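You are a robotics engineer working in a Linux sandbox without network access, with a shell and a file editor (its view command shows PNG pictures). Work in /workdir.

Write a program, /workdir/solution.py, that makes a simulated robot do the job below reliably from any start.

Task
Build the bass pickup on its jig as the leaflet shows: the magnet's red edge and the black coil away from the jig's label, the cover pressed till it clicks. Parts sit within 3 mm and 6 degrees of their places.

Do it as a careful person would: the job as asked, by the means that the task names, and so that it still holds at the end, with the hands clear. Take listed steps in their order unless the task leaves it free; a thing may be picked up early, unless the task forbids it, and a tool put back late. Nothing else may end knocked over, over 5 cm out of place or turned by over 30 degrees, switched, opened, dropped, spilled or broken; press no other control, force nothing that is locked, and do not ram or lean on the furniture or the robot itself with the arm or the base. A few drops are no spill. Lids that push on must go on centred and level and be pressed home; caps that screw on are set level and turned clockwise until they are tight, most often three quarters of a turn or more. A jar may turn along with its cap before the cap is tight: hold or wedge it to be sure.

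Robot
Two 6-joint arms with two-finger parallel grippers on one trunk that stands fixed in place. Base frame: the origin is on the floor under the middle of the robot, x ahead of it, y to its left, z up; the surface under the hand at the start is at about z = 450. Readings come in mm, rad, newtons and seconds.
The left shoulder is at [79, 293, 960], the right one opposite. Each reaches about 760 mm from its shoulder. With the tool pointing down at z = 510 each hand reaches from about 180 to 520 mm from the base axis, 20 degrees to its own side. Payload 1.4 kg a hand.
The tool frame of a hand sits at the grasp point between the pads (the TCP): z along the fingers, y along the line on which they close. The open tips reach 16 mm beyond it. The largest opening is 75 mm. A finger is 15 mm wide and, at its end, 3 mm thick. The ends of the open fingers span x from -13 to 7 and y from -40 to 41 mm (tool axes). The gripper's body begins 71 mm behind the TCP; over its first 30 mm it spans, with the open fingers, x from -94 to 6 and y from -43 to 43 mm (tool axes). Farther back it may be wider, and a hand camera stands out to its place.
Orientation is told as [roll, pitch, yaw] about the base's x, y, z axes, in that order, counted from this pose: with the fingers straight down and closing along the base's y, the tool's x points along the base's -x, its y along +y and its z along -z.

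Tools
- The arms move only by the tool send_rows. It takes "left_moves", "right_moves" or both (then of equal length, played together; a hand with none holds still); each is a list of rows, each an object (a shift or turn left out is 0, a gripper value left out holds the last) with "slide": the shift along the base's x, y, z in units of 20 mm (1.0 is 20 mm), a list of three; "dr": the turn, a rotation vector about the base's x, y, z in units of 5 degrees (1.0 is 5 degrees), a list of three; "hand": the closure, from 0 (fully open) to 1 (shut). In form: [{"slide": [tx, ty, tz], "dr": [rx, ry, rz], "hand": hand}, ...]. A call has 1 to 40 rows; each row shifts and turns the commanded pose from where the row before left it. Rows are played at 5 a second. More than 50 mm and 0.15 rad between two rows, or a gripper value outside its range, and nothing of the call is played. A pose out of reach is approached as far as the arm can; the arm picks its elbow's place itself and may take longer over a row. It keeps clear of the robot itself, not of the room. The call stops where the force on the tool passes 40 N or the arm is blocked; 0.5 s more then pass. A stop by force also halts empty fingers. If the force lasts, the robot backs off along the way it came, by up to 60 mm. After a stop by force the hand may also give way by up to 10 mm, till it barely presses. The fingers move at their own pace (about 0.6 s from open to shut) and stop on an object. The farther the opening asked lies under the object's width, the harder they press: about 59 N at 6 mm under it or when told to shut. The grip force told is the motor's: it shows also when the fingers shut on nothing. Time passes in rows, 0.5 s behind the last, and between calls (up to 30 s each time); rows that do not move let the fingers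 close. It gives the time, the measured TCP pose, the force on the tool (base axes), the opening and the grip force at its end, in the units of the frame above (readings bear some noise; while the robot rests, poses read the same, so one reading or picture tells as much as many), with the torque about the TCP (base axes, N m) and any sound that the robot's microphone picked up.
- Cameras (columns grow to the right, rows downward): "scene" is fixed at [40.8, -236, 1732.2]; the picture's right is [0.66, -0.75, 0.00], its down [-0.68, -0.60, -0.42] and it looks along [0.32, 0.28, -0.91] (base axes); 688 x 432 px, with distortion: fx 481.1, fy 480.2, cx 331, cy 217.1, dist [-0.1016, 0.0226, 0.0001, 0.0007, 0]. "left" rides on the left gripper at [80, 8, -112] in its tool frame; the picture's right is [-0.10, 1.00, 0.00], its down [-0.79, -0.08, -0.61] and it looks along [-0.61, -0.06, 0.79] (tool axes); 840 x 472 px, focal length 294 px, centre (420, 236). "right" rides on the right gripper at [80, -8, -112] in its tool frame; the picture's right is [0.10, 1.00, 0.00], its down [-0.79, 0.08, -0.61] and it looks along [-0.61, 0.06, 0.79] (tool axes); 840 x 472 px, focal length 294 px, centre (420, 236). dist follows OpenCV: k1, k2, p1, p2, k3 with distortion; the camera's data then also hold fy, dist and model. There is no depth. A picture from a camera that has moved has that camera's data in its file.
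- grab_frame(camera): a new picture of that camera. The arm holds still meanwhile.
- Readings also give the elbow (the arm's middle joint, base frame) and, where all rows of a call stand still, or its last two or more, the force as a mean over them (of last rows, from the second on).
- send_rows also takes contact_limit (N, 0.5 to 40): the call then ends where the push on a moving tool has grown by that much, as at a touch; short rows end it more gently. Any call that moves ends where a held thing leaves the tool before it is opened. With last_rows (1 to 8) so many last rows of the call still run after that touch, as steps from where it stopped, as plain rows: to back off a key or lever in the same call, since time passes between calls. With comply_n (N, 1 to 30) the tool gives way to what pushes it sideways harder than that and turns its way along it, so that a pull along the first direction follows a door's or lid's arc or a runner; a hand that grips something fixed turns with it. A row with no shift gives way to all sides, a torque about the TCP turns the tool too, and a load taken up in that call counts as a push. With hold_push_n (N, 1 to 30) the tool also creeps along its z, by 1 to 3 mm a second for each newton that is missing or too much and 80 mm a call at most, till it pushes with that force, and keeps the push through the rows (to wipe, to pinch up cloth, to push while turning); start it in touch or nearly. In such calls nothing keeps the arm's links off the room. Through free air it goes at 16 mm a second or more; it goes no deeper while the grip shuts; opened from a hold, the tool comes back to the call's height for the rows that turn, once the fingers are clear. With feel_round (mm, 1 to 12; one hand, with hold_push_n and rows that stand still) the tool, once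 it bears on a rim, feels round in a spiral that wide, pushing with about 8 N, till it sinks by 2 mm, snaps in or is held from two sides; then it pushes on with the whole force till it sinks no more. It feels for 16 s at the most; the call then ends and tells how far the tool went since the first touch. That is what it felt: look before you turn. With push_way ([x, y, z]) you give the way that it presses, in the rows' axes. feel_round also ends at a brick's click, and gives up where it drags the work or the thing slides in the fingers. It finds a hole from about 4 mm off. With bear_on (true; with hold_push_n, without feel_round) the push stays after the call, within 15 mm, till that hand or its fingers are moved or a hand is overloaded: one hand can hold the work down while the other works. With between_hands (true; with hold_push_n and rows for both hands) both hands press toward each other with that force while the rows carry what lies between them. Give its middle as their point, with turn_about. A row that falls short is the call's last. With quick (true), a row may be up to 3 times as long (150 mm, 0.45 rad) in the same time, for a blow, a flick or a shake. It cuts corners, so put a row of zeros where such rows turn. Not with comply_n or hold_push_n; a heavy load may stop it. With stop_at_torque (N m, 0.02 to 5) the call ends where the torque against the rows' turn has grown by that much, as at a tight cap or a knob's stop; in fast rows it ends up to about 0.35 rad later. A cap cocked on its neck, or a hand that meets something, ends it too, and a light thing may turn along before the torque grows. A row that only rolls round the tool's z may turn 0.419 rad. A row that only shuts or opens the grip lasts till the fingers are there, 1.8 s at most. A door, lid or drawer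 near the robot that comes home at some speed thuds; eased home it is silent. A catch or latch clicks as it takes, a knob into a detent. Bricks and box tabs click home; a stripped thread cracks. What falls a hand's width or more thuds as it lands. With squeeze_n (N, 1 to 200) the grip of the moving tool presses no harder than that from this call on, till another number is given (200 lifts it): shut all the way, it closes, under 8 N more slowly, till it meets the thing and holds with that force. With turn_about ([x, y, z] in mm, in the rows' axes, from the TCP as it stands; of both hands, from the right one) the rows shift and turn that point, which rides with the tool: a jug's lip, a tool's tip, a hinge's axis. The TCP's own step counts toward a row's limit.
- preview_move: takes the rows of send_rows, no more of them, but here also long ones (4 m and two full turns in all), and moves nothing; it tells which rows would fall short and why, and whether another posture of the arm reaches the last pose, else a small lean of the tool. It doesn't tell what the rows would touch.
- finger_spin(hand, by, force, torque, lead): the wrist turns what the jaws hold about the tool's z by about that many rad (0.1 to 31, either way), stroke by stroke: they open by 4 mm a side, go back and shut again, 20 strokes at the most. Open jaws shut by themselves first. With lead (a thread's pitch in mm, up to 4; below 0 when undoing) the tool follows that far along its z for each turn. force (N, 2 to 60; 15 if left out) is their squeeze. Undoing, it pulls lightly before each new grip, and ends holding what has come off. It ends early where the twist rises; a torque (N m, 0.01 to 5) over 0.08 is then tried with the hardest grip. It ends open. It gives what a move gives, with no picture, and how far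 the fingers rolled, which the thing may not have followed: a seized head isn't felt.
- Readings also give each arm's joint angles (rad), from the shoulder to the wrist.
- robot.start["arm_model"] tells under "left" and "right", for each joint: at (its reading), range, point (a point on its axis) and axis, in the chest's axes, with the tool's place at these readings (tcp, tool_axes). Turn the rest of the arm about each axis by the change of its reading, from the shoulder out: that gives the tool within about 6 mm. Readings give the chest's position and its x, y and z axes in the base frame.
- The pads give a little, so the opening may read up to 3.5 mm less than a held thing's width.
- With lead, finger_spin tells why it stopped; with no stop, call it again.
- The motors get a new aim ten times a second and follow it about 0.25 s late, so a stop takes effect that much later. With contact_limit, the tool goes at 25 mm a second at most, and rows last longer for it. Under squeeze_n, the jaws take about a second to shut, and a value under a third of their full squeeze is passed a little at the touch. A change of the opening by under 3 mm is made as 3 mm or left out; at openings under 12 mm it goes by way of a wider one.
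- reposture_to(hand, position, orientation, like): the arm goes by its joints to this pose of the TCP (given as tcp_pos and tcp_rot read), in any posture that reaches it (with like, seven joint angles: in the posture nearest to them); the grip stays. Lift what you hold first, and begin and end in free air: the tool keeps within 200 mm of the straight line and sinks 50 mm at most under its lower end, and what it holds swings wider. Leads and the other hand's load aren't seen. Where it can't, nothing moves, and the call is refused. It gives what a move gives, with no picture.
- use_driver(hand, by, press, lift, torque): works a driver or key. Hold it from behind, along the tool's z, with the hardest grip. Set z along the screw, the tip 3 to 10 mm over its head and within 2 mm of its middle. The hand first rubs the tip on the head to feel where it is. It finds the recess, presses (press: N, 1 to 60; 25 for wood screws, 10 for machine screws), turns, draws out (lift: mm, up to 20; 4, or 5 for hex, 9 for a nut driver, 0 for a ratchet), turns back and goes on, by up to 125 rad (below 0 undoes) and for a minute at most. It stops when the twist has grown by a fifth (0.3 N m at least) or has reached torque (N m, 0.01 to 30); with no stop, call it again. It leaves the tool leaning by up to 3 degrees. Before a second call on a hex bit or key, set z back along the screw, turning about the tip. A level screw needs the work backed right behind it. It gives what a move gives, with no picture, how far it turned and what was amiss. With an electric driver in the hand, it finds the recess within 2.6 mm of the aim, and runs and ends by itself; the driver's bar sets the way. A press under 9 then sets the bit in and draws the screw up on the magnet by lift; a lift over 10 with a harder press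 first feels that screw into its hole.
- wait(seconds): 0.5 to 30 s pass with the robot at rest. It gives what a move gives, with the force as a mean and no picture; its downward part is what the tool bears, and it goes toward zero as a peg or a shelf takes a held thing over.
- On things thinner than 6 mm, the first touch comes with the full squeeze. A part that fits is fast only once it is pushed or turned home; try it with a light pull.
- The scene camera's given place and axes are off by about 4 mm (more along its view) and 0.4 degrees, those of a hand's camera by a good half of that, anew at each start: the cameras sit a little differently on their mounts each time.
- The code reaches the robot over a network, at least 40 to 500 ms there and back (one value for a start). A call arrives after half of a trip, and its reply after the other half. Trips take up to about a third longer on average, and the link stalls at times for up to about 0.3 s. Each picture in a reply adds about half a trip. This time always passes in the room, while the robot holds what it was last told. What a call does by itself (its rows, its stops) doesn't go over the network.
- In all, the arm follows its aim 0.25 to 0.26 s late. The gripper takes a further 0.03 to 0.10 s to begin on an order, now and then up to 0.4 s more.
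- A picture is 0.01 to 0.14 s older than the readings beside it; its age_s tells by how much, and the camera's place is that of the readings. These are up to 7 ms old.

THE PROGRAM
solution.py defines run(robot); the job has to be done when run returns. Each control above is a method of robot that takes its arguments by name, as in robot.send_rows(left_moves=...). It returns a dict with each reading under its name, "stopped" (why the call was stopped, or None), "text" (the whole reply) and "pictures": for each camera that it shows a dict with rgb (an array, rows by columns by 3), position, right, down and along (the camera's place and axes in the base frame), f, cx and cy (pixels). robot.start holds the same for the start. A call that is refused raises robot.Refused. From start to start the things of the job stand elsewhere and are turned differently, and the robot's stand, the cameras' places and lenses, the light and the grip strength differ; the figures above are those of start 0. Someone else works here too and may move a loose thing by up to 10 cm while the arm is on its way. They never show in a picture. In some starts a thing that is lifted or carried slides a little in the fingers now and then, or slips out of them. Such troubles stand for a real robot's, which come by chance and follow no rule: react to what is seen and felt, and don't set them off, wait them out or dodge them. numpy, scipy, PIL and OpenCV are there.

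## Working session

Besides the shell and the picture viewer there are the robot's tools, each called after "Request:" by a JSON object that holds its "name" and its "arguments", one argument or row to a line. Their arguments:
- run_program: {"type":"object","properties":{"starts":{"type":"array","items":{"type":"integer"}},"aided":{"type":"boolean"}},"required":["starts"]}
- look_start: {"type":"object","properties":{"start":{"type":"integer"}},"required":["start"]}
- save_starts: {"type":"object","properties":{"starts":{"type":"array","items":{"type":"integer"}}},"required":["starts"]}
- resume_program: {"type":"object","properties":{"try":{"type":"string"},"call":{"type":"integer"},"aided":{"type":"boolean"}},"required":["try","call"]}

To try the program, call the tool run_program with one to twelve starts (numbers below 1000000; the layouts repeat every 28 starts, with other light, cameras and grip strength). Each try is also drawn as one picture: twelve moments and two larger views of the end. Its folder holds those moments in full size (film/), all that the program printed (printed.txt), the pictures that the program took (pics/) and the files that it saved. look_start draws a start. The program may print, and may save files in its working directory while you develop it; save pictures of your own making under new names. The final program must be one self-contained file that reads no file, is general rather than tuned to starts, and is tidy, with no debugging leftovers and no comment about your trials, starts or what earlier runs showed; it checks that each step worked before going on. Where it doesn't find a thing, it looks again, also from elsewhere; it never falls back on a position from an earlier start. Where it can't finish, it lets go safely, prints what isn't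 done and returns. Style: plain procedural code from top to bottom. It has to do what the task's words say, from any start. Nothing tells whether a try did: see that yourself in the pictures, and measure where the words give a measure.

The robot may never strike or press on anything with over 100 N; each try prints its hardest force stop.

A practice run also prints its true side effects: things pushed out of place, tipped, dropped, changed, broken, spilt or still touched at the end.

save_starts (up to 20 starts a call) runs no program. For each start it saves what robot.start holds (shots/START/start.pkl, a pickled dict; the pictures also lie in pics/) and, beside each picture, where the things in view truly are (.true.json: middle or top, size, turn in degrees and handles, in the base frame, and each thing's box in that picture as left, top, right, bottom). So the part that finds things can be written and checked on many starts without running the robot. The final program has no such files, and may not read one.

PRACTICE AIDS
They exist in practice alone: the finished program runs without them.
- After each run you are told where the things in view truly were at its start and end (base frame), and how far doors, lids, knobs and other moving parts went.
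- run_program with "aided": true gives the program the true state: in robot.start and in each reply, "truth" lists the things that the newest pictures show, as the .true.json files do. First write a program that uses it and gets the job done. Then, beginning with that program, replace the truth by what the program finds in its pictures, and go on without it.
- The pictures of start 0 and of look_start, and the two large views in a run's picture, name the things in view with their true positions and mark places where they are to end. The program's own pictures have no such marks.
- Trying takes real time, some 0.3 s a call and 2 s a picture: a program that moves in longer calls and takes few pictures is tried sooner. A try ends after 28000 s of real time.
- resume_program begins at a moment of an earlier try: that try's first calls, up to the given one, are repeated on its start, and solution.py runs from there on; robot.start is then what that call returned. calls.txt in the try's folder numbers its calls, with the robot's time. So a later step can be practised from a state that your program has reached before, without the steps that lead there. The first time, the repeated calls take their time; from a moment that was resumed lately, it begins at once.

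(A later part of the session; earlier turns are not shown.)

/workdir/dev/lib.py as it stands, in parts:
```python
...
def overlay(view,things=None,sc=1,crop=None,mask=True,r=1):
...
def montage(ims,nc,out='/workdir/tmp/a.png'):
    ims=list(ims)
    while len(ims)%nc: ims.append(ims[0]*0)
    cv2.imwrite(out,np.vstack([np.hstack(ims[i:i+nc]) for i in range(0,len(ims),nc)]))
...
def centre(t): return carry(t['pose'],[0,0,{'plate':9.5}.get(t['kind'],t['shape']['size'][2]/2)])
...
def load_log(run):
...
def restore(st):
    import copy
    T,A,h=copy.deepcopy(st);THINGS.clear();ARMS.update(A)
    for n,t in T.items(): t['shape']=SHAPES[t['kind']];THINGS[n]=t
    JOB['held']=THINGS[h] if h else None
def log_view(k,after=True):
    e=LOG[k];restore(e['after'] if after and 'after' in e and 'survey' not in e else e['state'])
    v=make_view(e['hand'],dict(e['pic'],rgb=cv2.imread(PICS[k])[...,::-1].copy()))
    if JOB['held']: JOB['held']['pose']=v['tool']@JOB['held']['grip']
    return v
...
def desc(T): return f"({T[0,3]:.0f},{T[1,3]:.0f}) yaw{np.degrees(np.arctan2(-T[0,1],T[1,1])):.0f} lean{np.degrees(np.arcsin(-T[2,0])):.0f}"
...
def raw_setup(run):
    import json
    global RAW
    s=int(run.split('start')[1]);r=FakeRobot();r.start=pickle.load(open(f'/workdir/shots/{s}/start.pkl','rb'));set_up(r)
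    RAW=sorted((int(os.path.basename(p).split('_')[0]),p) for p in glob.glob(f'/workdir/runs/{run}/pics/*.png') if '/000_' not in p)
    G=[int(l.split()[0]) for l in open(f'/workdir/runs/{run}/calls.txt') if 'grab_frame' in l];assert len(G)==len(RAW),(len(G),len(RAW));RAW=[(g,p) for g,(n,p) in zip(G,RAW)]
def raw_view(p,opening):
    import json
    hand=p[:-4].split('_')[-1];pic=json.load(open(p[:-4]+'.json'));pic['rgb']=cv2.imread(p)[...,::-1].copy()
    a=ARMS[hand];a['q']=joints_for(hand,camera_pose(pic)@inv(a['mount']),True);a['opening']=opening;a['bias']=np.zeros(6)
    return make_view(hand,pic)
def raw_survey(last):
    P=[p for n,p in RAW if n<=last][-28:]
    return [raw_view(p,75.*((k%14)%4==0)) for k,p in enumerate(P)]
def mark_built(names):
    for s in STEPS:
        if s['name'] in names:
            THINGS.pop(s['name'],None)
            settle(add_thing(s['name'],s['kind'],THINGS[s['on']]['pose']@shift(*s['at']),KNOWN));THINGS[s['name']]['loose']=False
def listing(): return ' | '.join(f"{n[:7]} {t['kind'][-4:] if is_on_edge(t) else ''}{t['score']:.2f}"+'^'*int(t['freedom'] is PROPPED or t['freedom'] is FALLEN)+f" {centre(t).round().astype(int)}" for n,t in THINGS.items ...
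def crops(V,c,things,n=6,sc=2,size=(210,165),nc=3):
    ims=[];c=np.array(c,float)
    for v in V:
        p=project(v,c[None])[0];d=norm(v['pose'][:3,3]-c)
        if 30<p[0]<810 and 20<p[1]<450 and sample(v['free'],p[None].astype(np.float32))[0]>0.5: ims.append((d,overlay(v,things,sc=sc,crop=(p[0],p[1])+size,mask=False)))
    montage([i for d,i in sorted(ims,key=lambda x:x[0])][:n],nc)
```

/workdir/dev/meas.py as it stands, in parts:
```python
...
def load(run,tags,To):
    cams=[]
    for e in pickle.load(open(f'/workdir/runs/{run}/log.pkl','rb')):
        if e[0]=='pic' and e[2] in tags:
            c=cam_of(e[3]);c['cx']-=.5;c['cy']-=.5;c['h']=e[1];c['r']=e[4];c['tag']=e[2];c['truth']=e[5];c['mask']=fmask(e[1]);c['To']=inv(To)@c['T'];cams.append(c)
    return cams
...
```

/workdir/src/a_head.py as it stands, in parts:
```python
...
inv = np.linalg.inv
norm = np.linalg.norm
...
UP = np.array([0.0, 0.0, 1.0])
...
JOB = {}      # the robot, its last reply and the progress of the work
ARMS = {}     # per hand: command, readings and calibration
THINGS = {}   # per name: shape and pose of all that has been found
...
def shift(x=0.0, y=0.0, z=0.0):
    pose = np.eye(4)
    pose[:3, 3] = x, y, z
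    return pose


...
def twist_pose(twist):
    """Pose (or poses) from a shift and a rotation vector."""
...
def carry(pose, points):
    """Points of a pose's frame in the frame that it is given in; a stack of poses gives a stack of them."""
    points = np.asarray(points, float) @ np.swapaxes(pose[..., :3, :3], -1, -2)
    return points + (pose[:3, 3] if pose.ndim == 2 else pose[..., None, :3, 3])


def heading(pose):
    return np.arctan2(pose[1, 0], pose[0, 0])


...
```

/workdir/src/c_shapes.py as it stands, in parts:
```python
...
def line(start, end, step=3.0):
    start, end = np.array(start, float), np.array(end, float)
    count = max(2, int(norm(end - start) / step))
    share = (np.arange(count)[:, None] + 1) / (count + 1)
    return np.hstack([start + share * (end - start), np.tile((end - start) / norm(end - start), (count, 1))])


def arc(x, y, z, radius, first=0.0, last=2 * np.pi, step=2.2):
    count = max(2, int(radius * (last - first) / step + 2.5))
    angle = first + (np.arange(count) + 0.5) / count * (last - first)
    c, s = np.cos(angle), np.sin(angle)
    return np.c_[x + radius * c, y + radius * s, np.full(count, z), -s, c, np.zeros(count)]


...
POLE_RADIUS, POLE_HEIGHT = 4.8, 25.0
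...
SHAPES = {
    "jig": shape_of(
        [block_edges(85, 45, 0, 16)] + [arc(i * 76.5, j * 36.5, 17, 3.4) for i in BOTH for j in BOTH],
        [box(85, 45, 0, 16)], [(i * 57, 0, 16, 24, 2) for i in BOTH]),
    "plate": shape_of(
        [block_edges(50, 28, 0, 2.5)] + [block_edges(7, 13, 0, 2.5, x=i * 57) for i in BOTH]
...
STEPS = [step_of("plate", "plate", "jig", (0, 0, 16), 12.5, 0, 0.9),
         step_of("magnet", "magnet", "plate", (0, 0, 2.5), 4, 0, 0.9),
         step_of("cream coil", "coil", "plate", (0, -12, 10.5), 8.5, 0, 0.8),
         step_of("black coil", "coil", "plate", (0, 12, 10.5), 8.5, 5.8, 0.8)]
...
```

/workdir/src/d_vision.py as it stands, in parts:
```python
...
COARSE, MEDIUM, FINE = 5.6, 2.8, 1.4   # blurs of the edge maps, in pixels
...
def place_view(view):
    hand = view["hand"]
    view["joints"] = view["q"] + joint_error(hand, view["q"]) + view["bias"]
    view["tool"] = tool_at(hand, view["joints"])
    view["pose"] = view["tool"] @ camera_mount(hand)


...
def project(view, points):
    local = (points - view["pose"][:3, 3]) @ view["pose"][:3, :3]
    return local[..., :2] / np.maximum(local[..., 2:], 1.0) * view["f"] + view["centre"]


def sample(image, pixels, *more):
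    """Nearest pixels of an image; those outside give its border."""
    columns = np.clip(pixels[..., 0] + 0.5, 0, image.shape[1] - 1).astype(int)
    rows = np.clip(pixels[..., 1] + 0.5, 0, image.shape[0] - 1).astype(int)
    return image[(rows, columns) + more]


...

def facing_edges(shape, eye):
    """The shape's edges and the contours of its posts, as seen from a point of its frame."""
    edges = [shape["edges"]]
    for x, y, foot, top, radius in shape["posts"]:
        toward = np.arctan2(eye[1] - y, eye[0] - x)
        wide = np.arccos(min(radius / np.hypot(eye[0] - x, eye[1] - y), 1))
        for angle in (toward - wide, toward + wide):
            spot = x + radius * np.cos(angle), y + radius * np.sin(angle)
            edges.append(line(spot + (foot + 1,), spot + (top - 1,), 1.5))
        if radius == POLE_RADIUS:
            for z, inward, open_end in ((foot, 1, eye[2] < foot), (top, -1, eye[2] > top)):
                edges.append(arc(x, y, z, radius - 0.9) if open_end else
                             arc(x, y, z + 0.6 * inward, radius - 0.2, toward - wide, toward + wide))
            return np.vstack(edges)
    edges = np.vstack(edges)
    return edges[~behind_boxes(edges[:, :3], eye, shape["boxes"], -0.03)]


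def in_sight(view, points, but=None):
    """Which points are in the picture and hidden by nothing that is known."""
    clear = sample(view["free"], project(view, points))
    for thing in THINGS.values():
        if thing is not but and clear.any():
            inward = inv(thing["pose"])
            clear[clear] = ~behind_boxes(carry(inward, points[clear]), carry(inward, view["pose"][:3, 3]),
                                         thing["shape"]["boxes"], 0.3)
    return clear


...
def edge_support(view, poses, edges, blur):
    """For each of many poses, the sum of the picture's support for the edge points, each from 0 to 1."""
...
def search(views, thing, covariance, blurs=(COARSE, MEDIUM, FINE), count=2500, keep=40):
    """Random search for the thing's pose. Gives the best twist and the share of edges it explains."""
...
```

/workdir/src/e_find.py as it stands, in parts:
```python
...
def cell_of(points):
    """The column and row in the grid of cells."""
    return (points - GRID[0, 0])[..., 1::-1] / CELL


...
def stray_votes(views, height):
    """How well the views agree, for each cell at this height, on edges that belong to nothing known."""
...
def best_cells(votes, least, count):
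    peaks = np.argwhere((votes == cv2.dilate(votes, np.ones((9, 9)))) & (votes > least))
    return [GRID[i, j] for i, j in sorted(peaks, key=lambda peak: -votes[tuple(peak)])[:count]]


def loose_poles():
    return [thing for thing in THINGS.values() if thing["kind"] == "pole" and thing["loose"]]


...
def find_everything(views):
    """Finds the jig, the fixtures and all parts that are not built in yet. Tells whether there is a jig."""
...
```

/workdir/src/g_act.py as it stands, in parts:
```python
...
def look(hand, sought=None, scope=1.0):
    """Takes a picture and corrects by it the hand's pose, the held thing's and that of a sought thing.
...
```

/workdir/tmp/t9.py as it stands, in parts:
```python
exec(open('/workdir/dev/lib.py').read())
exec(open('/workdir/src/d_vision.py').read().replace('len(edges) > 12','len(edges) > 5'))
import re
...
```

View /workdir/tmp/a.png

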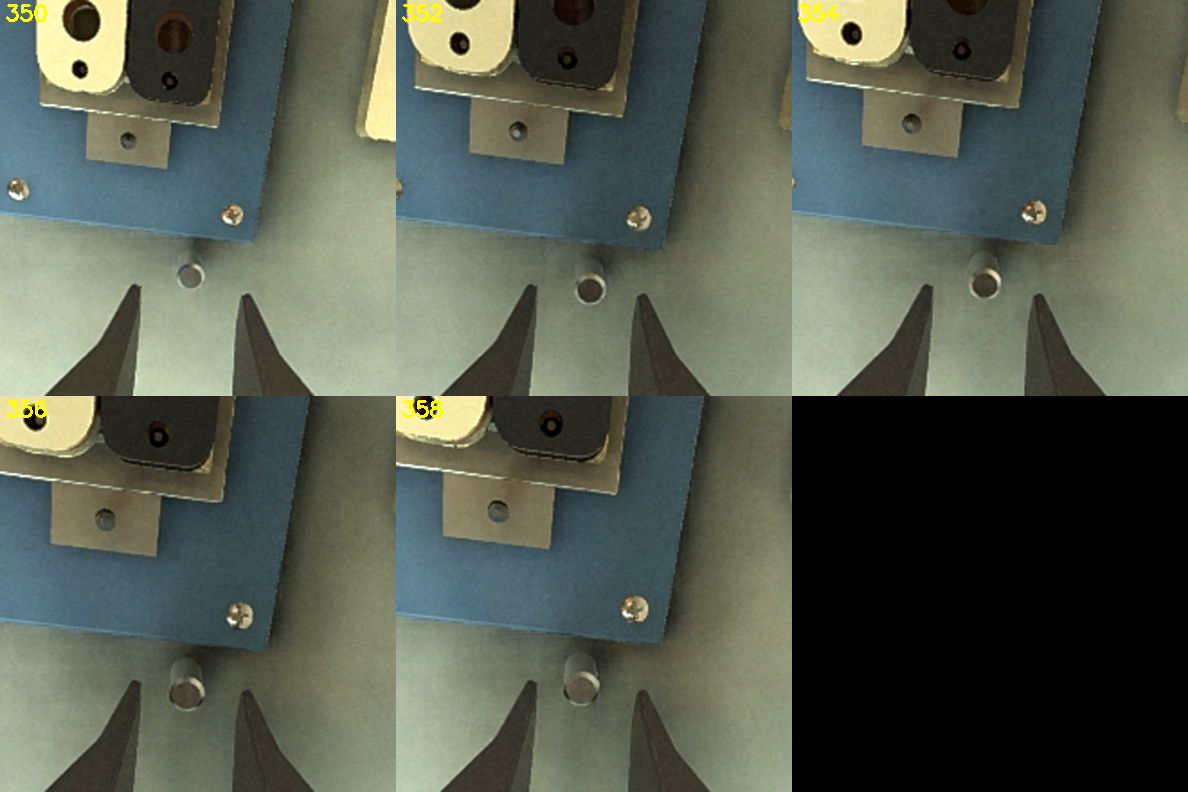

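```bash
cd /workdir && cat > tmp/t117.py <<'E'
exec(open('/workdir/dev/lib.py').read())
raw_setup('036_start117')
restore(pickle.load(open('tmp/s117.pkl','rb')))
mark_built(['plate','magnet','cream coil','black coil'])
print(THINGS['jig']['pose'][:3,3],np.degrees(heading(THINGS['jig']['pose'])))
t=THINGS['pole 3'];print(carry(inv(THINGS['jig']['pose']),t['pose'][:3,3]))
ims=[]
for n,p in RAW:
    if 349<n<360:
        b=ARMS['right']['bias']
        def take_view(hand):
            v=raw_view(p,27.6);v['bias']=b;place_view(v);return v
        s=look('right',t,1 if n==350 else .5);v=JOB['view']
        print(n,round(s,2),'pole in jig',carry(inv(THINGS['jig']['pose']),t['pose'][:3,3]),'grip pt in tool',carry(inv(v['tool'])@t['pose'],[0,0,14.5]),'tip z',carry(v['tool'],[0,0,16])[2].round(1),desc(v['tool']))
        ims.append(overlay(v,None,sc=3,crop=(420,150,140,130),mask=True))
montage(ims,3)
E
python tmp/t117.py
```

```text
[471.3    7.   739.86] -91.06490436606622
[97.23 23.99  0.15]
350 0.37 pole in jig [102.01  24.42   0.26] grip pt in tool [-15.29   1.32  55.45] tip z 796.5 (493,-95) yaw-90 lean-15
352 0.45 pole in jig [102.85  25.61   0.27] grip pt in tool [-7.22  2.72 31.99] tip z 771.8 (493,-98) yaw-89 lean-15
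354 0.44 pole in jig [102.36  25.45   0.27] grip pt in tool [-4.63  2.04 31.73] tip z 770.8 (493,-99) yaw-89 lean-15
356 0.36 pole in jig [102.98  25.48   0.31] grip pt in tool [-2.02  0.07 17.94] tip z 756.8 (495,-99) yaw-90 lean-15
358 0.35 pole in jig [102.95  25.12   0.3 ] grip pt in tool [ 0.04 -0.87 17.49] tip z 755.9 (496,-101) yaw-90 lean-15
```

View /workdir/tmp/a.png

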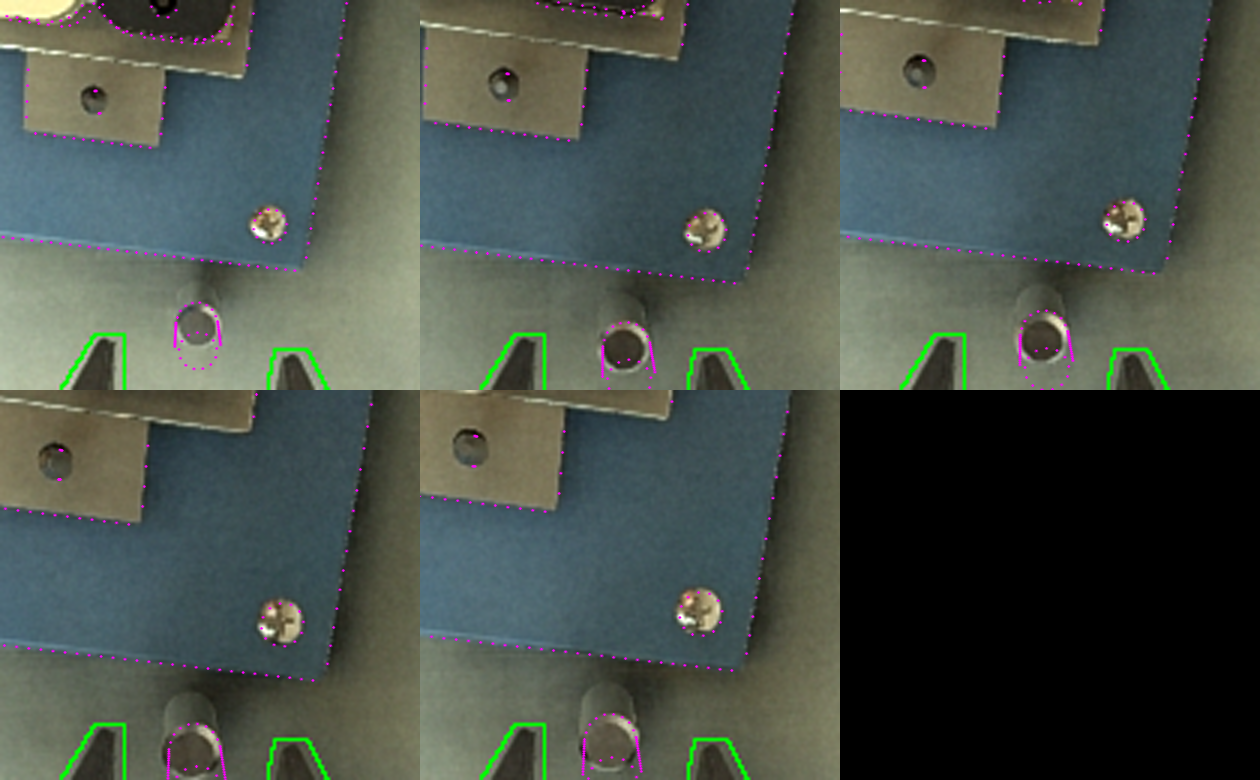

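```bash
cd /workdir && cat > tmp/st.py <<'E'
import re,glob,numpy as np
rows=[]
for f in sorted(glob.glob('/workdir/runs/03[0-5]_*/out.txt')):
    cur=None
    for l in open(f):
        if ' PLAN ' in l:
            cur=None
            if 'PLAN pole' in l and 'none' not in l: cur=dict(run=f.split('/')[-2],fallen='FALLEN' in l,lean=int(re.search(r'lean(-?\d+)',l)[1]),looks=[])
        elif cur and 'look#' in l and 'moved' in l:
            m=re.search(r'look#(\d+).*score ([\d.]+) moved \[(.*?)\]',l);cur['looks'].append((int(m[1]),float(m[2]),np.array(m[3].split(),float)))
        elif cur and ' pick ' in l:
            cur['ok']='True' in l;rows.append(cur);cur=None
S=[r for r in rows if not r['fallen'] and r['looks']]
tot=np.array([np.linalg.norm(sum(x[2][:2] for x in r['looks'])) for r in S]);lean=np.array([r['lean'] for r in S])
print(len(S),np.percentile(tot,[50,75,90,95,99]).round(1))
for a,b in((-50,-20),(-20,-10),(-10,0),(0,10),(10,25),(25,60)):
    k=(lean>=a)&(lean<b);print(a,b,k.sum(),np.percentile(tot[k],[50,90,100]).round(1) if k.any() else '')
for r,t in zip(S,tot):
    if t>2 or not r['ok']: print(r['run'],r['lean'],r['ok'],round(t,1),[(k,s,m[:2].tolist()) for k,s,m in r['looks'][:3]])
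E
python tmp/st.py
```

```text
424 [0.5 0.8 1.4 2.  3.8]
-50 -20 27 [0.7 2.  2.6]
-20 -10 44 [0.6 1.5 3.3]
-10 0 271 [0.4 1.1 6.6]
0 10 30 [0.5 0.9 1.8]
10 25 7 [0.6 0.8 0.8]
25 60 45 [0.7 1.4 5.7]
030_start16 -5 True 2.0 [(149, 0.63, [-0.2, 2.1]), (150, 0.71, [0.2, 0.0]), (151, 0.52, [-0.1, -0.1])]
030_start16 -10 True 2.9 [(177, 0.32, [0.6, -0.9]), (178, 0.3, [-0.7, -0.0]), (179, 0.34, [-1.8, -0.9])]
030_start25 -5 True 3.4 [(275, 0.45, [-3.4, -1.0]), (276, 0.37, [-0.5, -0.4]), (277, 0.38, [0.2, 0.3])]
030_start25 -5 True 3.0 [(448, 0.36, [-3.8, -0.4]), (449, 0.4, [-0.2, -0.4]), (450, 0.46, [-0.2, -0.2])]
030_start25 -10 False 0.0 [(517, 0.13, [0.0, -0.0])]
030_start25 -5 True 5.1 [(661, 0.47, [3.5, -1.1]), (662, 0.43, [0.6, 0.7]), (663, 0.38, [1.0, -0.9])]
030_start5 -15 True 2.2 [(110, 0.64, [0.5, -1.4]), (111, 0.47, [0.5, -0.6]), (112, 0.54, [0.2, 0.2])]
030_start5 -5 True 4.7 [(285, 0.4, [0.1, 4.5]), (286, 0.44, [-0.1, -0.0]), (287, 0.48, [0.3, -0.1])]
030_start5 -5 True 2.5 [(339, 0.51, [-2.5, 0.2]), (340, 0.37, [-0.3, -0.6]), (341, 0.53, [0.1, -0.1])]
030_start8 -5 False 0.0 [(97, 0.07, [-0.0, 0.0])]
030_start8 -5 False 0.0 [(168, 0.08, [0.0, 0.0])]
031_start22 -20 True 3.3 [(80, 0.27, [3.5, -0.1]), (81, 0.38, [0.1, 0.0]), (82, 0.52, [-1.3, 0.4])]
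031_start22 -20 True 2.1 [(128, 0.24, [0.9, -2.4]), (129, 0.33, [0.1, 0.5]), (130, 0.31, [0.0, 0.0])]
031_start24 25 True 5.7 [(138, 0.56, [3.0, -0.9]), (139, 0.44, [1.3, -0.6]), (140, 0.37, [2.3, -0.3])]
032_start37 -10 True 2.1 [(80, 0.47, [-1.7, -1.6]), (81, 0.35, [0.3, -0.2]), (82, 0.27, [0.1, 0.3])]
032_start38 -5 True 2.5 [(91, 0.26, [0.2, 2.3]), (92, 0.26, [-0.1, -0.6]), (93, 0.37, [-0.1, 0.5])]
032_start41 -5 True 6.6 [(170, 0.29, [-2.1, -3.3]), (171, 0.3, [-1.8, -1.3]), (172, 0.28, [-0.0, 0.5])]
032_start41 -5 True 2.6 [(201, 0.31, [-1.2, -2.0]), (202, 0.34, [-0.2, -0.1]), (203, 0.49, [0.1, -0.2])]
032_start46 -25 True 2.1 [(180, 0.64, [3.1, -1.0]), (181, 0.63, [-3.0, 0.8]), (182, 0.57, [2.0, -0.1])]
032_start46 -25 True 2.6 [(272, 0.67, [-0.2, -0.3]), (273, 0.72, [0.6, 0.5]), (274, 0.63, [1.8, 1.2])]
033_start37 -15 True 2.5 [(99, 0.4, [-1.7, -1.7]), (100, 0.37, [0.1, -0.5]), (101, 0.45, [0.1, 0.2])]
033_start39 30 True 2.5 [(84, 0.56, [0.8, -0.4]), (85, 0.61, [0.1, -0.0]), (86, 0.59, [0.0, 0.0])]
033_start40 -5 True 2.3 [(109, 0.52, [-1.1, 0.3]), (110, 0.48, [0.8, -0.2]), (111, 0.21, [0.0, -0.1])]
033_start44 -5 True 3.9 [(189, 0.4, [-3.2, 1.9]), (190, 0.49, [-0.1, 0.2]), (191, 0.55, [-0.0, -0.1])]
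```

```bash
cd /workdir && cat > tmp/v.py <<'E'
exec(open('/workdir/dev/lib.py').read())
ims=[]
for run,k0,k in [('030_start25',275,277),('030_start25',448,450),('030_start25',661,663),('030_start5',285,287),('031_start22',80,82),('031_start24',138,140),('032_start41',170,172),('033_start44',189,191)]:
    load_log(run)
    for kk in (k0,k):
        v=log_view(kk);t=THINGS[LOG[kk]['sought']];old=dict(t,pose=LOG[k0]['state'][0][t['name']]['pose'])
        p=project(v,centre(t)[None])[0];sc=4
        im=overlay(v,[t],sc=sc,crop=(p[0],p[1],78,70),mask=False)
        o=np.clip(np.array(p)-np.array([78,70])/2,0,[762,402]).astype(int)
        for q in project(v,carry(old['pose'],facing_edges(t['shape'],carry(inv(old['pose']),v['pose'][:3,3]))[:,:3])): cv2.circle(im,tuple((((q-o+.5)*sc-.5)).astype(int).tolist()),1,(0,255,0),-1)
        ims.append(cv2.putText(im,f'{run[-7:]} {kk}',(3,15),0,.5,(0,255,255),1))
montage(ims,4)
E
python tmp/v.py
```

```text
(no output)
```

View /workdir/tmp/a.png

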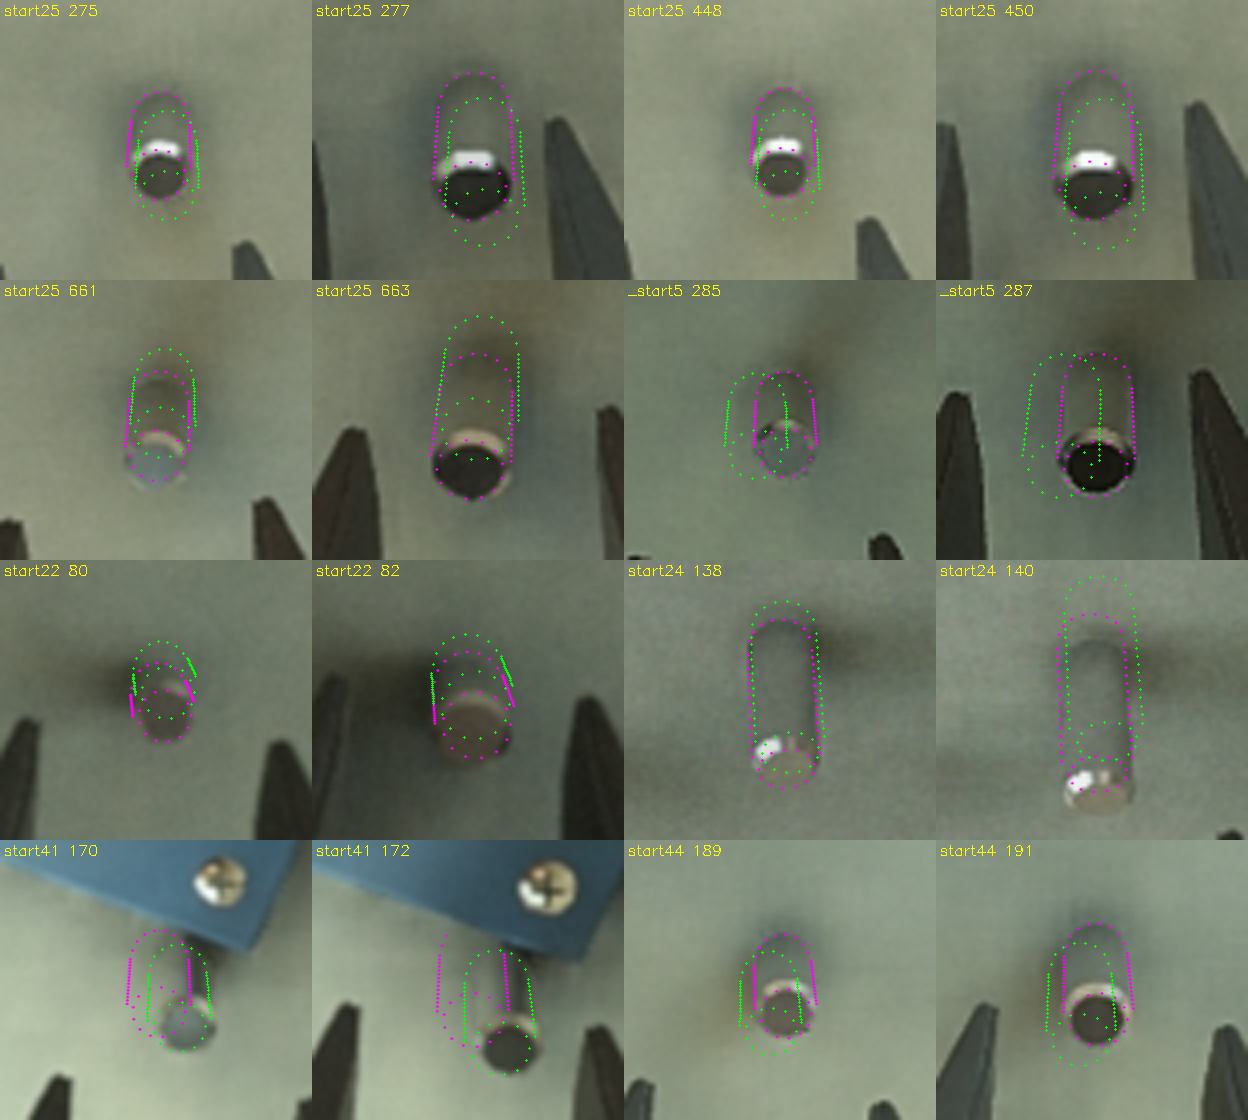

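```bash
cd /workdir && cat > tmp/t117.py <<'E'
exec(open('/workdir/dev/lib.py').read())
raw_setup('036_start117')
restore(pickle.load(open('tmp/s117.pkl','rb')))
mark_built([s['name'] for s in STEPS[:11]])
JOB['let_go']={n:THINGS[n]['pose'] for n in ('plate','magnet','cream coil','black coil')}
true=np.array([513.,-92,745])
_fit=fit_pole;R=[]
def fit_pole(views,spot,fallen):
    r=_fit(views,spot,fallen);R.append((r[0],fallen,spot[:2].round(),carry(r[1],[0,0,12.5]).round()));return r
for last in (680,829,887,945):
    R.clear();V=raw_survey(last);find_everything(V);print(last,listing())
    for r in sorted(R,key=lambda r:-r[0])[:5]: print('   ',round(r[0],2),*r[1:])
    print('  near',[(round(r[0],2),*r[1:]) for r in R if norm(r[2]-true[:2])<20])
    vo=stray_votes(V,7);c=cell_of(true).round().astype(int);print('  vote',vo[c[1]-6:c[1]+7,c[0]-6:c[0]+7].max().round(3),[round(vo[tuple(cell_of(s)[::-1].round().astype(int))],3) for s in best_cells(vo,.025,24)][-1])
    if last==680: crops(V,true,loose_poles(),n=12,sc=3,size=(100,90),nc=4)
E
python tmp/t117.py
```

```text
680 cover 0.74 [294 -62 752] | ring 0.79 [583  25 745] | rest 0.82 [343  99 744] | pole 1 0.35^ [515 -93 746]
    0.35 True [520. -98.] [515. -93. 746.]
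    0.03 True [448. 426.] [453. 430. 745.]
    -inf False [490. 362.] [489. 362. 753.]
    -inf False [ 488. -328.] [ 490. -330.  753.]
    -inf False [548. 362.] [548. 361. 753.]
  near [(np.float64(0.35), True, array([520., -98.]), array([515., -93., 746.]))]
  vote 0.054 0.054
829 rest 0.82 [343  99 744] | cover 0.78 [294 -62 752] | ring 0.81 [583  25 745] | pole 1 0.35^ [515 -92 744]
    0.35 True [518. -98.] [515. -92. 744.]
    0.22 False [546. 362.] [546. 362. 752.]
    -inf False [490. 362.] [490. 363. 752.]
    -inf False [172. 254.] [170. 254. 753.]
    -inf False [ 496. -316.] [ 498. -316.  753.]
  near [(np.float64(0.35), True, array([518., -98.]), array([515., -92., 744.]))]
  vote 0.042 0.052
887 rest 0.82 [343  99 744] | cover 0.77 [294 -62 752] | ring 0.80 [583  25 745] | pole 1 0.40^ [514 -92 743]
    0.4 True [520. -98.] [514. -92. 743.]
    0.24 True [548. 374.] [553. 369. 757.]
    -inf False [ 162. -304.] [ 166. -305.  753.]
    -inf False [490. 362.] [490. 363. 752.]
    -inf False [ 584. -334.] [ 582. -334.  753.]
  near [(np.float64(0.4), True, array([520., -98.]), array([514., -92., 743.]))]
  vote 0.06 0.054
945 rest 0.82 [343  99 744] | cover 0.78 [294 -62 752] | ring 0.79 [583  25 745] | pole 1 0.28^ [514 -93 747]
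    0.28 True [520. -98.] [514. -93. 747.]
    -inf False [ 618. -316.] [ 617. -316.  752.]
    -inf False [ 160. -316.] [ 162. -317.  752.]
    -inf False [548. 360.] [549. 361. 753.]
    -inf False [490. 362.] [490. 363. 753.]
  near [(np.float64(0.28), True, array([520., -98.]), array([514., -93., 747.]))]
  vote 0.048 0.052
```

View /workdir/tmp/a.png

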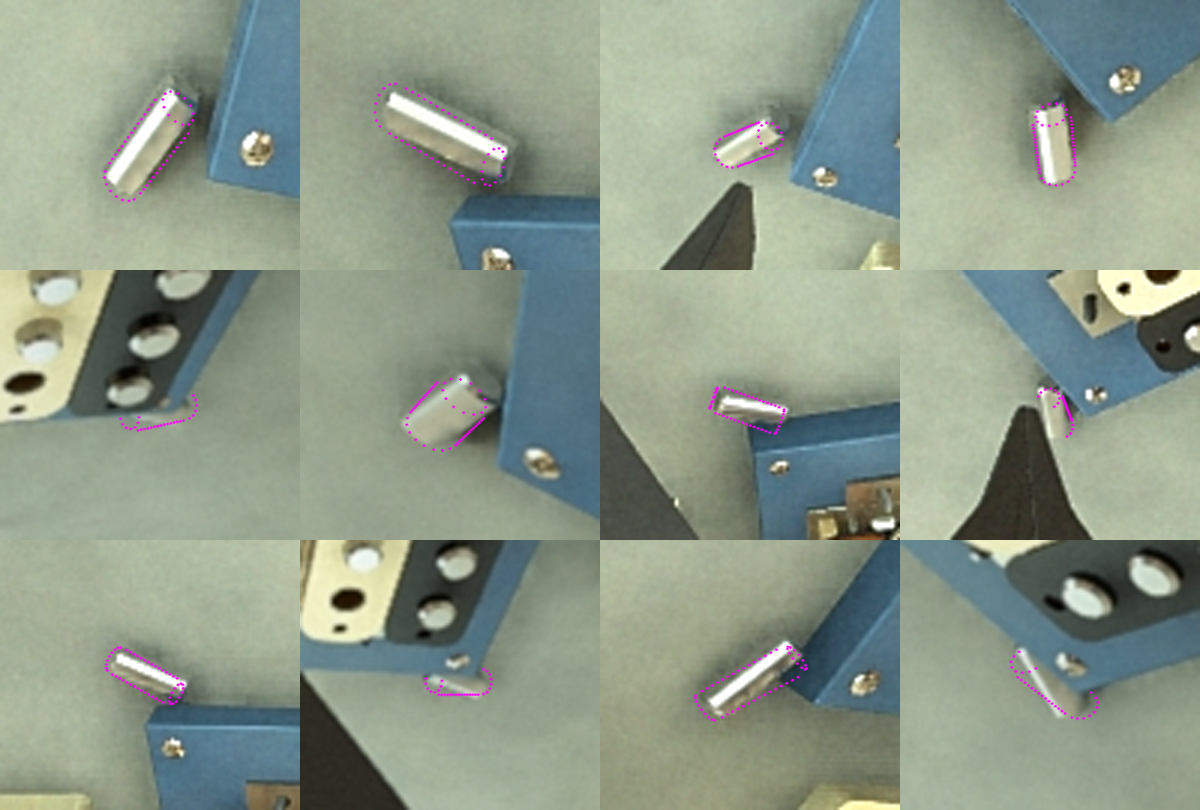

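```bash
cd /workdir && rm -rf src_v36 && cp -r src src_v36 && cat > tmp/mk.py <<'E'
exec(open('/workdir/dev/lib.py').read())
import re
cv2.setNumThreads(1)
part=int(sys.argv[1]);D=[]
for f in sorted(glob.glob('/workdir/runs/03[0-4]_*/out.txt'))[part::2]:
    run=f.split('/')[-2];cur=None;picks=[]
    if not os.path.exists(f'/workdir/runs/{run}/pics'): continue
    for l in open(f):
        if ' PLAN ' in l: cur=[] if 'PLAN pole' in l and 'none' not in l and 'FALLEN' not in l else None
        elif cur is not None and 'look#' in l and 'moved' in l: cur.append(int(re.search(r'look#(\d+)',l)[1]))
        elif cur is not None and ' pick ' in l:
            if 'True' in l: picks.append(cur)
            cur=None
    load_log(run)
    for ks in picks:
        for k in (ks[0],ks[-1]):
            v=log_view(k);t=THINGS[LOG[k]['sought']]
            p=project(v,centre(t)[None])[0];o=np.clip((p-70).astype(int),0,[700,332]);sl=np.s_[o[1]:o[1]+140,o[0]:o[0]+140]
            D.append(dict(run=run,k=k,first=k==ks[0],pose=t['pose'],prior=LOG[k]['state'][0][t['name']]['pose'],view=dict(pose=v['pose'],f=v['f'],centre=v['centre']-o,rgb=v['rgb'][sl].copy(),free=v['free'][sl].copy())))
pickle.dump(D,open(f'/workdir/tmp/poles{part}.pkl','wb'));print(len(D))
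E
(python tmp/mk.py 0 & python tmp/mk.py 1; wait)
cat > tmp/mk2.py <<'E'
exec(open('/workdir/dev/lib.py').read())
raw_setup('036_start117')
restore(pickle.load(open('tmp/s117.pkl','rb')))
mark_built(['plate','magnet','cream coil','black coil'])
t=THINGS['pole 3'];D=[]
for n,p in RAW:
    if 349<n<360:
        b=ARMS['right']['bias']
        def take_view(hand):
            v=raw_view(p,27.6);v['bias']=b;place_view(v);return v
        keep=t['pose'];del THINGS['pole 3'];look('right');v=JOB['view'];THINGS['pole 3']=t
        p=project(v,centre(t)[None])[0];o=np.clip((p-70).astype(int),0,[700,332]);sl=np.s_[o[1]:o[1]+140,o[0]:o[0]+140]
        D.append(dict(run='117',k=n,first=n==350,pose=t['pose'],prior=t['pose'],view=dict(pose=v['pose'],f=v['f'],centre=v['centre']-o,rgb=v['rgb'][sl].copy(),free=v['free'][sl].copy())))
pickle.dump(D,open('/workdir/tmp/poles2.pkl','wb'))
E
python tmp/mk2.py
```

```text
414
428
```

```bash
cd /workdir && cat > tmp/ev.py <<'E'
exec(open('/workdir/dev/lib.py').read())
D=sum((pickle.load(open(f'/workdir/tmp/poles{i}.pkl','rb')) for i in range(3)),[])
for d in D:
    if d['run']=='032_start41' and d['k'] in(170,172):
        d['pose']=[e for e in D if e['run']==d['run'] and e['k']==170][0]['prior']
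g=np.arange(-7,7.1,.5);G=np.array([(x,y) for x in g for y in g]);TW=twist_pose(np.c_[G,np.zeros((len(G),4))]);R=norm(G,axis=1)
def parts(eye):
    toward=np.arctan2(eye[1],eye[0]);wide=np.arccos(min(4.8/np.hypot(eye[0],eye[1]),1))
    sides=np.vstack([line((4.8*np.cos(a),4.8*np.sin(a),1),(4.8*np.cos(a),4.8*np.sin(a),24),1.5) for a in(toward-wide,toward+wide)])
    return [sides,arc(0,0,.6,4.6,toward-wide,toward+wide),arc(0,0,25,3.9),arc(0,0,24.2,4.8,toward-np.pi/2,toward+np.pi/2),arc(0,0,24.2,4.8,toward+np.pi/2,toward+1.5*np.pi)]
out=[]
for d in D:
    v=d['view'];eye=carry(inv(d['pose']),v['pose'][:3,3]);P=parts(eye)
    S=[]
    for e in P:
        e=e[sample(v['free'],project(v,carry(d['pose'],e[:,:3])))]
        S.append((edge_support(v,d['pose']@TW,e,FINE) if len(e) else 0*R,len(e)))
    out.append((np.array([s for s,n in S]),np.array([n for s,n in S]),np.hypot(*eye[:2])/norm(eye-[0,0,12]),d['run'],d['k']))
    v.pop('maps')
pickle.dump((out,G),open('/workdir/tmp/ev.pkl','wb'))
E
python tmp/ev.py; cat > tmp/ev2.py <<'E'
import pickle,numpy as np
np.set_printoptions(precision=2,suppress=True,linewidth=170)
out,G=pickle.load(open('/workdir/tmp/ev.pkl','rb'));R=np.linalg.norm(G,axis=1)
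S=np.array([o[0] for o in out]);N=np.array([o[1] for o in out]);sn=np.array([o[2] for o in out])
print(np.percentile(sn,[0,5,25,50,75,95]))
near=R<1.3
print('mean support at truth',(S[:,:,R==0][...,0].sum(0)/N.sum(0)))
def ev(name,W):
    sc=(S*W[...,None]).sum(1)/(N*W).sum(1)[:,None]
    t=sc[:,near].max(1);w=sc[:,R>2.5].max(1);m=t-w
    print(f'{name:28s} true',np.percentile(t,[1,5,50]),'margin',np.percentile(m,[1,5,25,50]),'wrong',(m<0).sum(),'close',(m<0.04).sum(),'117:',m[-5:])
    return m
one=np.ones(len(S))
for name,f in [('now',lambda:[one,one,one,0*one,0*one]),('foreshort',lambda:[sn,one,one,0*one,0*one]),('fs+inner2',lambda:[sn,one,2*one,0*one,0*one]),('inner2',lambda:[one,one,2*one,0*one,0*one]),
   ('fs+outer',lambda:[sn,one,one,one,one]),('outer',lambda:[one,one,one,one,one]),('fs+outer far',lambda:[sn,one,one,0*one,one]),('fs+outer near',lambda:[sn,one,one,one,0*one]),
   ('fs+inner2+outer',lambda:[sn,one,2*one,one,one]),('fs+inner2+near',lambda:[sn,one,2*one,one,0*one]),('fs+inner3',lambda:[sn,one,3*one,0*one,0*one]),('fs2+inner2',lambda:[sn**2,one,2*one,0*one,0*one]),('fs2',lambda:[sn**2,one,one,0*one,0*one]),('fs2+outer',lambda:[sn**2,one,one,one,one])]:
    m=ev(name,np.array(f()).T)
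E
python tmp/ev2.py
```

```text
[0.03 0.12 0.3  0.37 0.45 0.83]
mean support at truth [0.43 0.38 0.56 0.46 0.49]
now                          true [0.23 0.28 0.46] margin [-0.05 -0.01  0.06  0.11] wrong 51 close 127 117: [-0.04 -0.03 -0.07  0.16  0.21]
foreshort                    true [0.28 0.33 0.5 ] margin [-0.02  0.04  0.11  0.18] wrong 16 close 44 117: [0.06 0.15 0.12 0.2  0.24]
fs+inner2                    true [0.32 0.38 0.53] margin [-0.02  0.05  0.17  0.23] wrong 16 close 33 117: [0.26 0.31 0.3  0.26 0.28]
inner2                       true [0.29 0.34 0.49] margin [-0.02  0.05  0.12  0.17] wrong 13 close 31 117: [0.08 0.11 0.06 0.22 0.24]
fs+outer                     true [0.31 0.38 0.5 ] margin [-0.03  0.08  0.17  0.22] wrong 13 close 27 117: [0.25 0.29 0.23 0.26 0.22]
outer                        true [0.28 0.33 0.47] margin [-0.01  0.06  0.12  0.16] wrong 13 close 25 117: [0.08 0.11 0.06 0.21 0.23]
fs+outer far                 true [0.3  0.38 0.51] margin [-0.03  0.07  0.16  0.22] wrong 16 close 28 117: [0.21 0.23 0.2  0.26 0.27]
fs+outer near                true [0.29 0.35 0.49] margin [-0.03  0.06  0.14  0.19] wrong 17 close 30 117: [0.18 0.26 0.19 0.2  0.17]
fs+inner2+outer              true [0.32 0.4  0.52] margin [-0.04  0.08  0.19  0.24] wrong 19 close 27 117: [0.31 0.37 0.33 0.28 0.23]
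fs+inner2+near               true [0.33 0.38 0.51] margin [-0.02  0.06  0.17  0.23] wrong 17 close 26 117: [0.28 0.37 0.32 0.24 0.2 ]
fs+inner3                    true [0.32 0.41 0.54] margin [-0.04  0.06  0.18  0.25] wrong 19 close 34 117: [0.33 0.39 0.39 0.28 0.28]
fs2+inner2                   true [0.31 0.4  0.54] margin [-0.03  0.05  0.18  0.26] wrong 15 close 33 117: [0.32 0.4  0.4  0.28 0.27]
fs2                          true [0.29 0.35 0.52] margin [-0.02  0.05  0.14  0.21] wrong 15 close 36 117: [0.13 0.24 0.25 0.21 0.24]
fs2+outer                    true [0.32 0.4  0.52] margin [-0.05  0.08  0.19  0.24] wrong 14 close 27 117: [0.3  0.36 0.31 0.28 0.21]
```

```bash
cd /workdir && cat > tmp/ev3.py <<'E'
exec(open('/workdir/dev/lib.py').read())
exec(open('/workdir/tmp/ev2.py').read().split('one=')[0])
D=sum((pickle.load(open(f'/workdir/tmp/poles{i}.pkl','rb')) for i in range(3)),[])
one=np.ones(len(S));W=np.array([sn,one,one,one,one]).T
sc=(S*W[...,None]).sum(1)/(N*W).sum(1)[:,None];m=sc[:,near].max(1)-sc[:,R>2.5].max(1)
ims=[]
for i in np.argsort(m)[:20]:
    d=D[i];v=d['view'];sc_=3;c=project(v,carry(d['pose'],[[0,0,12]]))[0];o=np.clip((c-40).astype(int),0,60)
    im=cv2.resize(v['rgb'][o[1]:o[1]+80,o[0]:o[0]+80,::-1],None,fx=sc_,fy=sc_,interpolation=2).copy()
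    for pose,col in((d['pose'],(0,255,0)),(d['pose']@shift(*G[sc[i].argmax()]),(255,0,255))):
        for q in project(v,carry(pose,facing_edges(SHAPES['pole'],carry(inv(pose),v['pose'][:3,3]))[:,:3])): cv2.circle(im,tuple((((q-o+.5)*sc_-.5)).astype(int).tolist()),1,col,-1)
    ims.append(cv2.putText(im,f"{d['run'][1:3]}_{d['run'][9:]} {d['k']} {m[i]:.2f} {R[sc[i].argmax()]:.1f}",(3,15),0,.5,(0,255,255),1))
montage(ims,5)
E
python tmp/ev3.py
```

```text
[0.03 0.12 0.3  0.37 0.45 0.83]
mean support at truth [0.43 0.38 0.56 0.46 0.49]
```

View /workdir/tmp/a.png

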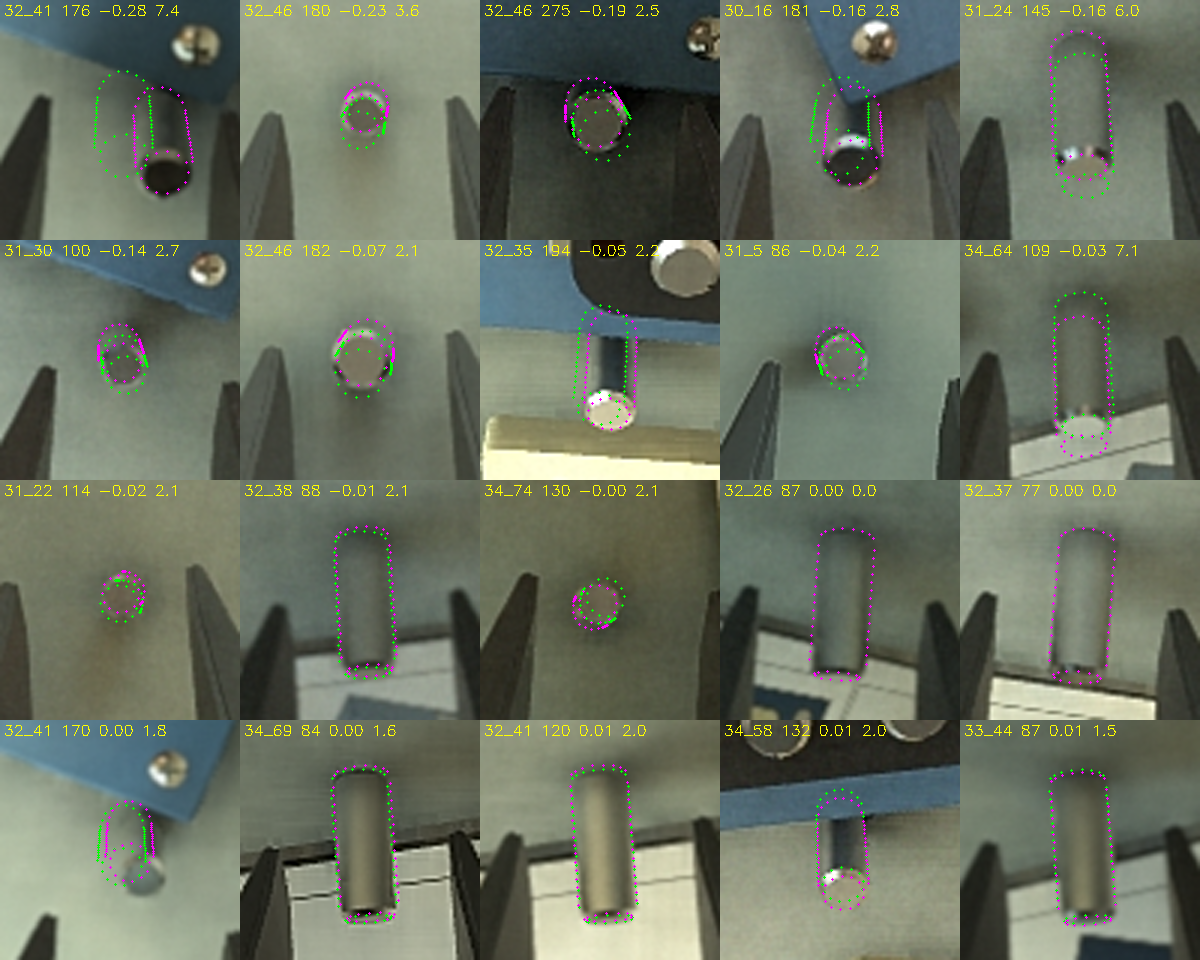

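```bash
cd /workdir && python - <<'E'
p='/workdir/src/d_vision.py';s=open(p).read()
a=s.index('    for x, y, foot, top, radius in shape["posts"]:');b=s.index('    edges = np.vstack(edges)\n    return edges[~behind_boxes')
new='''    for x, y, foot, top, radius in shape["posts"]:
        way = eye - [x, y, (foot + top) / 2]
        toward, aside = np.arctan2(way[1], way[0]), max(norm(way[:2]), radius)
        wide = np.arccos(radius / aside)
        for angle in (toward - wide, toward + wide):
            spot = x + radius * np.cos(angle), y + radius * np.sin(angle)
            edges.append(line(spot + (foot + 1,), spot + (top - 1,), 1.5 * norm(way) / aside))
        if radius == POLE_RADIUS:
            for z, inward, open_end in ((foot, 1, eye[2] < foot), (top, -1, eye[2] > top)):
                edges += ([arc(x, y, z, radius - 0.9), arc(x, y, z + 0.8 * inward, radius)] if open_end else
                          [arc(x, y, z + 0.6 * inward, radius - 0.2, toward - wide, toward + wide)])
            return np.vstack(edges)
'''
s=s[:a]+new+s[b:]
s=s.replace('''    """The shape's edges and the contours of its posts, as seen from a point of its frame."""
''','''    """The shape's edges and the contours of its posts, as seen from a point of its frame.

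    The shorter a post looks from there, the fewer points lie on its sides.
    """
''')
open(p,'w').write(s)
E
cat > tmp/held.py <<'E'
exec(open('/workdir/dev/lib.py').read())
import re
cv2.setNumThreads(1)
NEW=facing_edges;ns=dict(globals());src=open('/workdir/src_v36/d_vision.py').read();exec(src[src.index('def facing_edges'):src.index('def in_sight')],ns);OLD=ns['facing_edges']
part=int(sys.argv[1]);H=[];I=[]
for f in sorted(glob.glob('/workdir/runs/034_*/out.txt'))[part::2]:
    run=f.split('/')[-2];L=open(f).read().split('\n');load_log(run);pole=False
    for i,l in enumerate(L):
        if ' PLAN ' in l: pole='PLAN pole' in l
        m=re.search(r'look#(\d+)',l)
        if not(pole and m): continue
        k=int(m[1]);held='held' in l and '|' in l and '|' not in L[i+1];insp='SEATED' in L[i+1]
        if not(held or insp): continue
        res=[];maps=None
        for facing_edges in (OLD,NEW):
            v=log_view(k,False)
            if maps: v['maps']=maps
            take_view=lambda hand:v
            t=JOB['held'] if held else THINGS[LOG[k]['sought']]
            s=look(v['hand'],None if held else t,LOG[k]['scope']);maps=v['maps']
            base=THINGS['plate']['pose']
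            res.append((carry(inv(base),t['pose'][:3,3]),t['score'] if held else s,v['tool']))
        d=base[:3,:3]@(res[1][0]-res[0][0]);cam=v['pose'][:3,3]-t['pose'][:3,3];cam[2]=0;cam/=norm(cam)
        (H if held else I).append([d@cam,d@np.cross(UP,cam),d[2],res[0][1],res[1][1],res[0][0][2],res[1][0][2]])
pickle.dump((H,I),open(f'/workdir/tmp/held{part}.pkl','wb'))
E
(python tmp/held.py 0 & python tmp/held.py 1; wait); python - <<'E'
import pickle,numpy as np
np.set_printoptions(precision=2,suppress=True,linewidth=170)
for k,n in enumerate(('held','inspect')):
    A=np.array(sum((pickle.load(open(f'/workdir/tmp/held{i}.pkl','rb'))[k] for i in range(2)),[]));print(n,len(A));print(np.percentile(A,[0,5,25,50,75,95,100],axis=0))
E
```

```text
held 126
[[-0.56 -0.24 -0.28  0.47  0.44 22.63 22.7 ]
 [-0.08 -0.06 -0.2   0.55  0.5  23.71 23.7 ]
 [-0.03 -0.02 -0.06  0.63  0.61 26.13 26.12]
 [-0.01 -0.    0.    0.71  0.67 27.43 27.42]
 [ 0.01  0.01  0.04  0.77  0.74 28.68 28.66]
 [ 0.09  0.05  0.1   0.86  0.8  29.71 29.64]
 [ 0.26  0.16  0.18  0.95  0.87 31.1  31.12]]
inspect 96
[[-0.1  -0.24 -1.36  0.53  0.47  1.16  1.2 ]
 [-0.05 -0.09 -0.93  0.58  0.57  1.94  1.43]
 [-0.   -0.03 -0.64  0.67  0.66  2.46  2.11]
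 [ 0.03 -0.   -0.36  0.75  0.75  2.79  2.53]
 [ 0.07  0.02 -0.08  0.82  0.82  3.16  2.86]
 [ 0.15  0.09  0.44  0.89  0.87  3.85  3.46]
 [ 0.22  0.2   1.56  0.96  0.95  4.17  4.01]]
```

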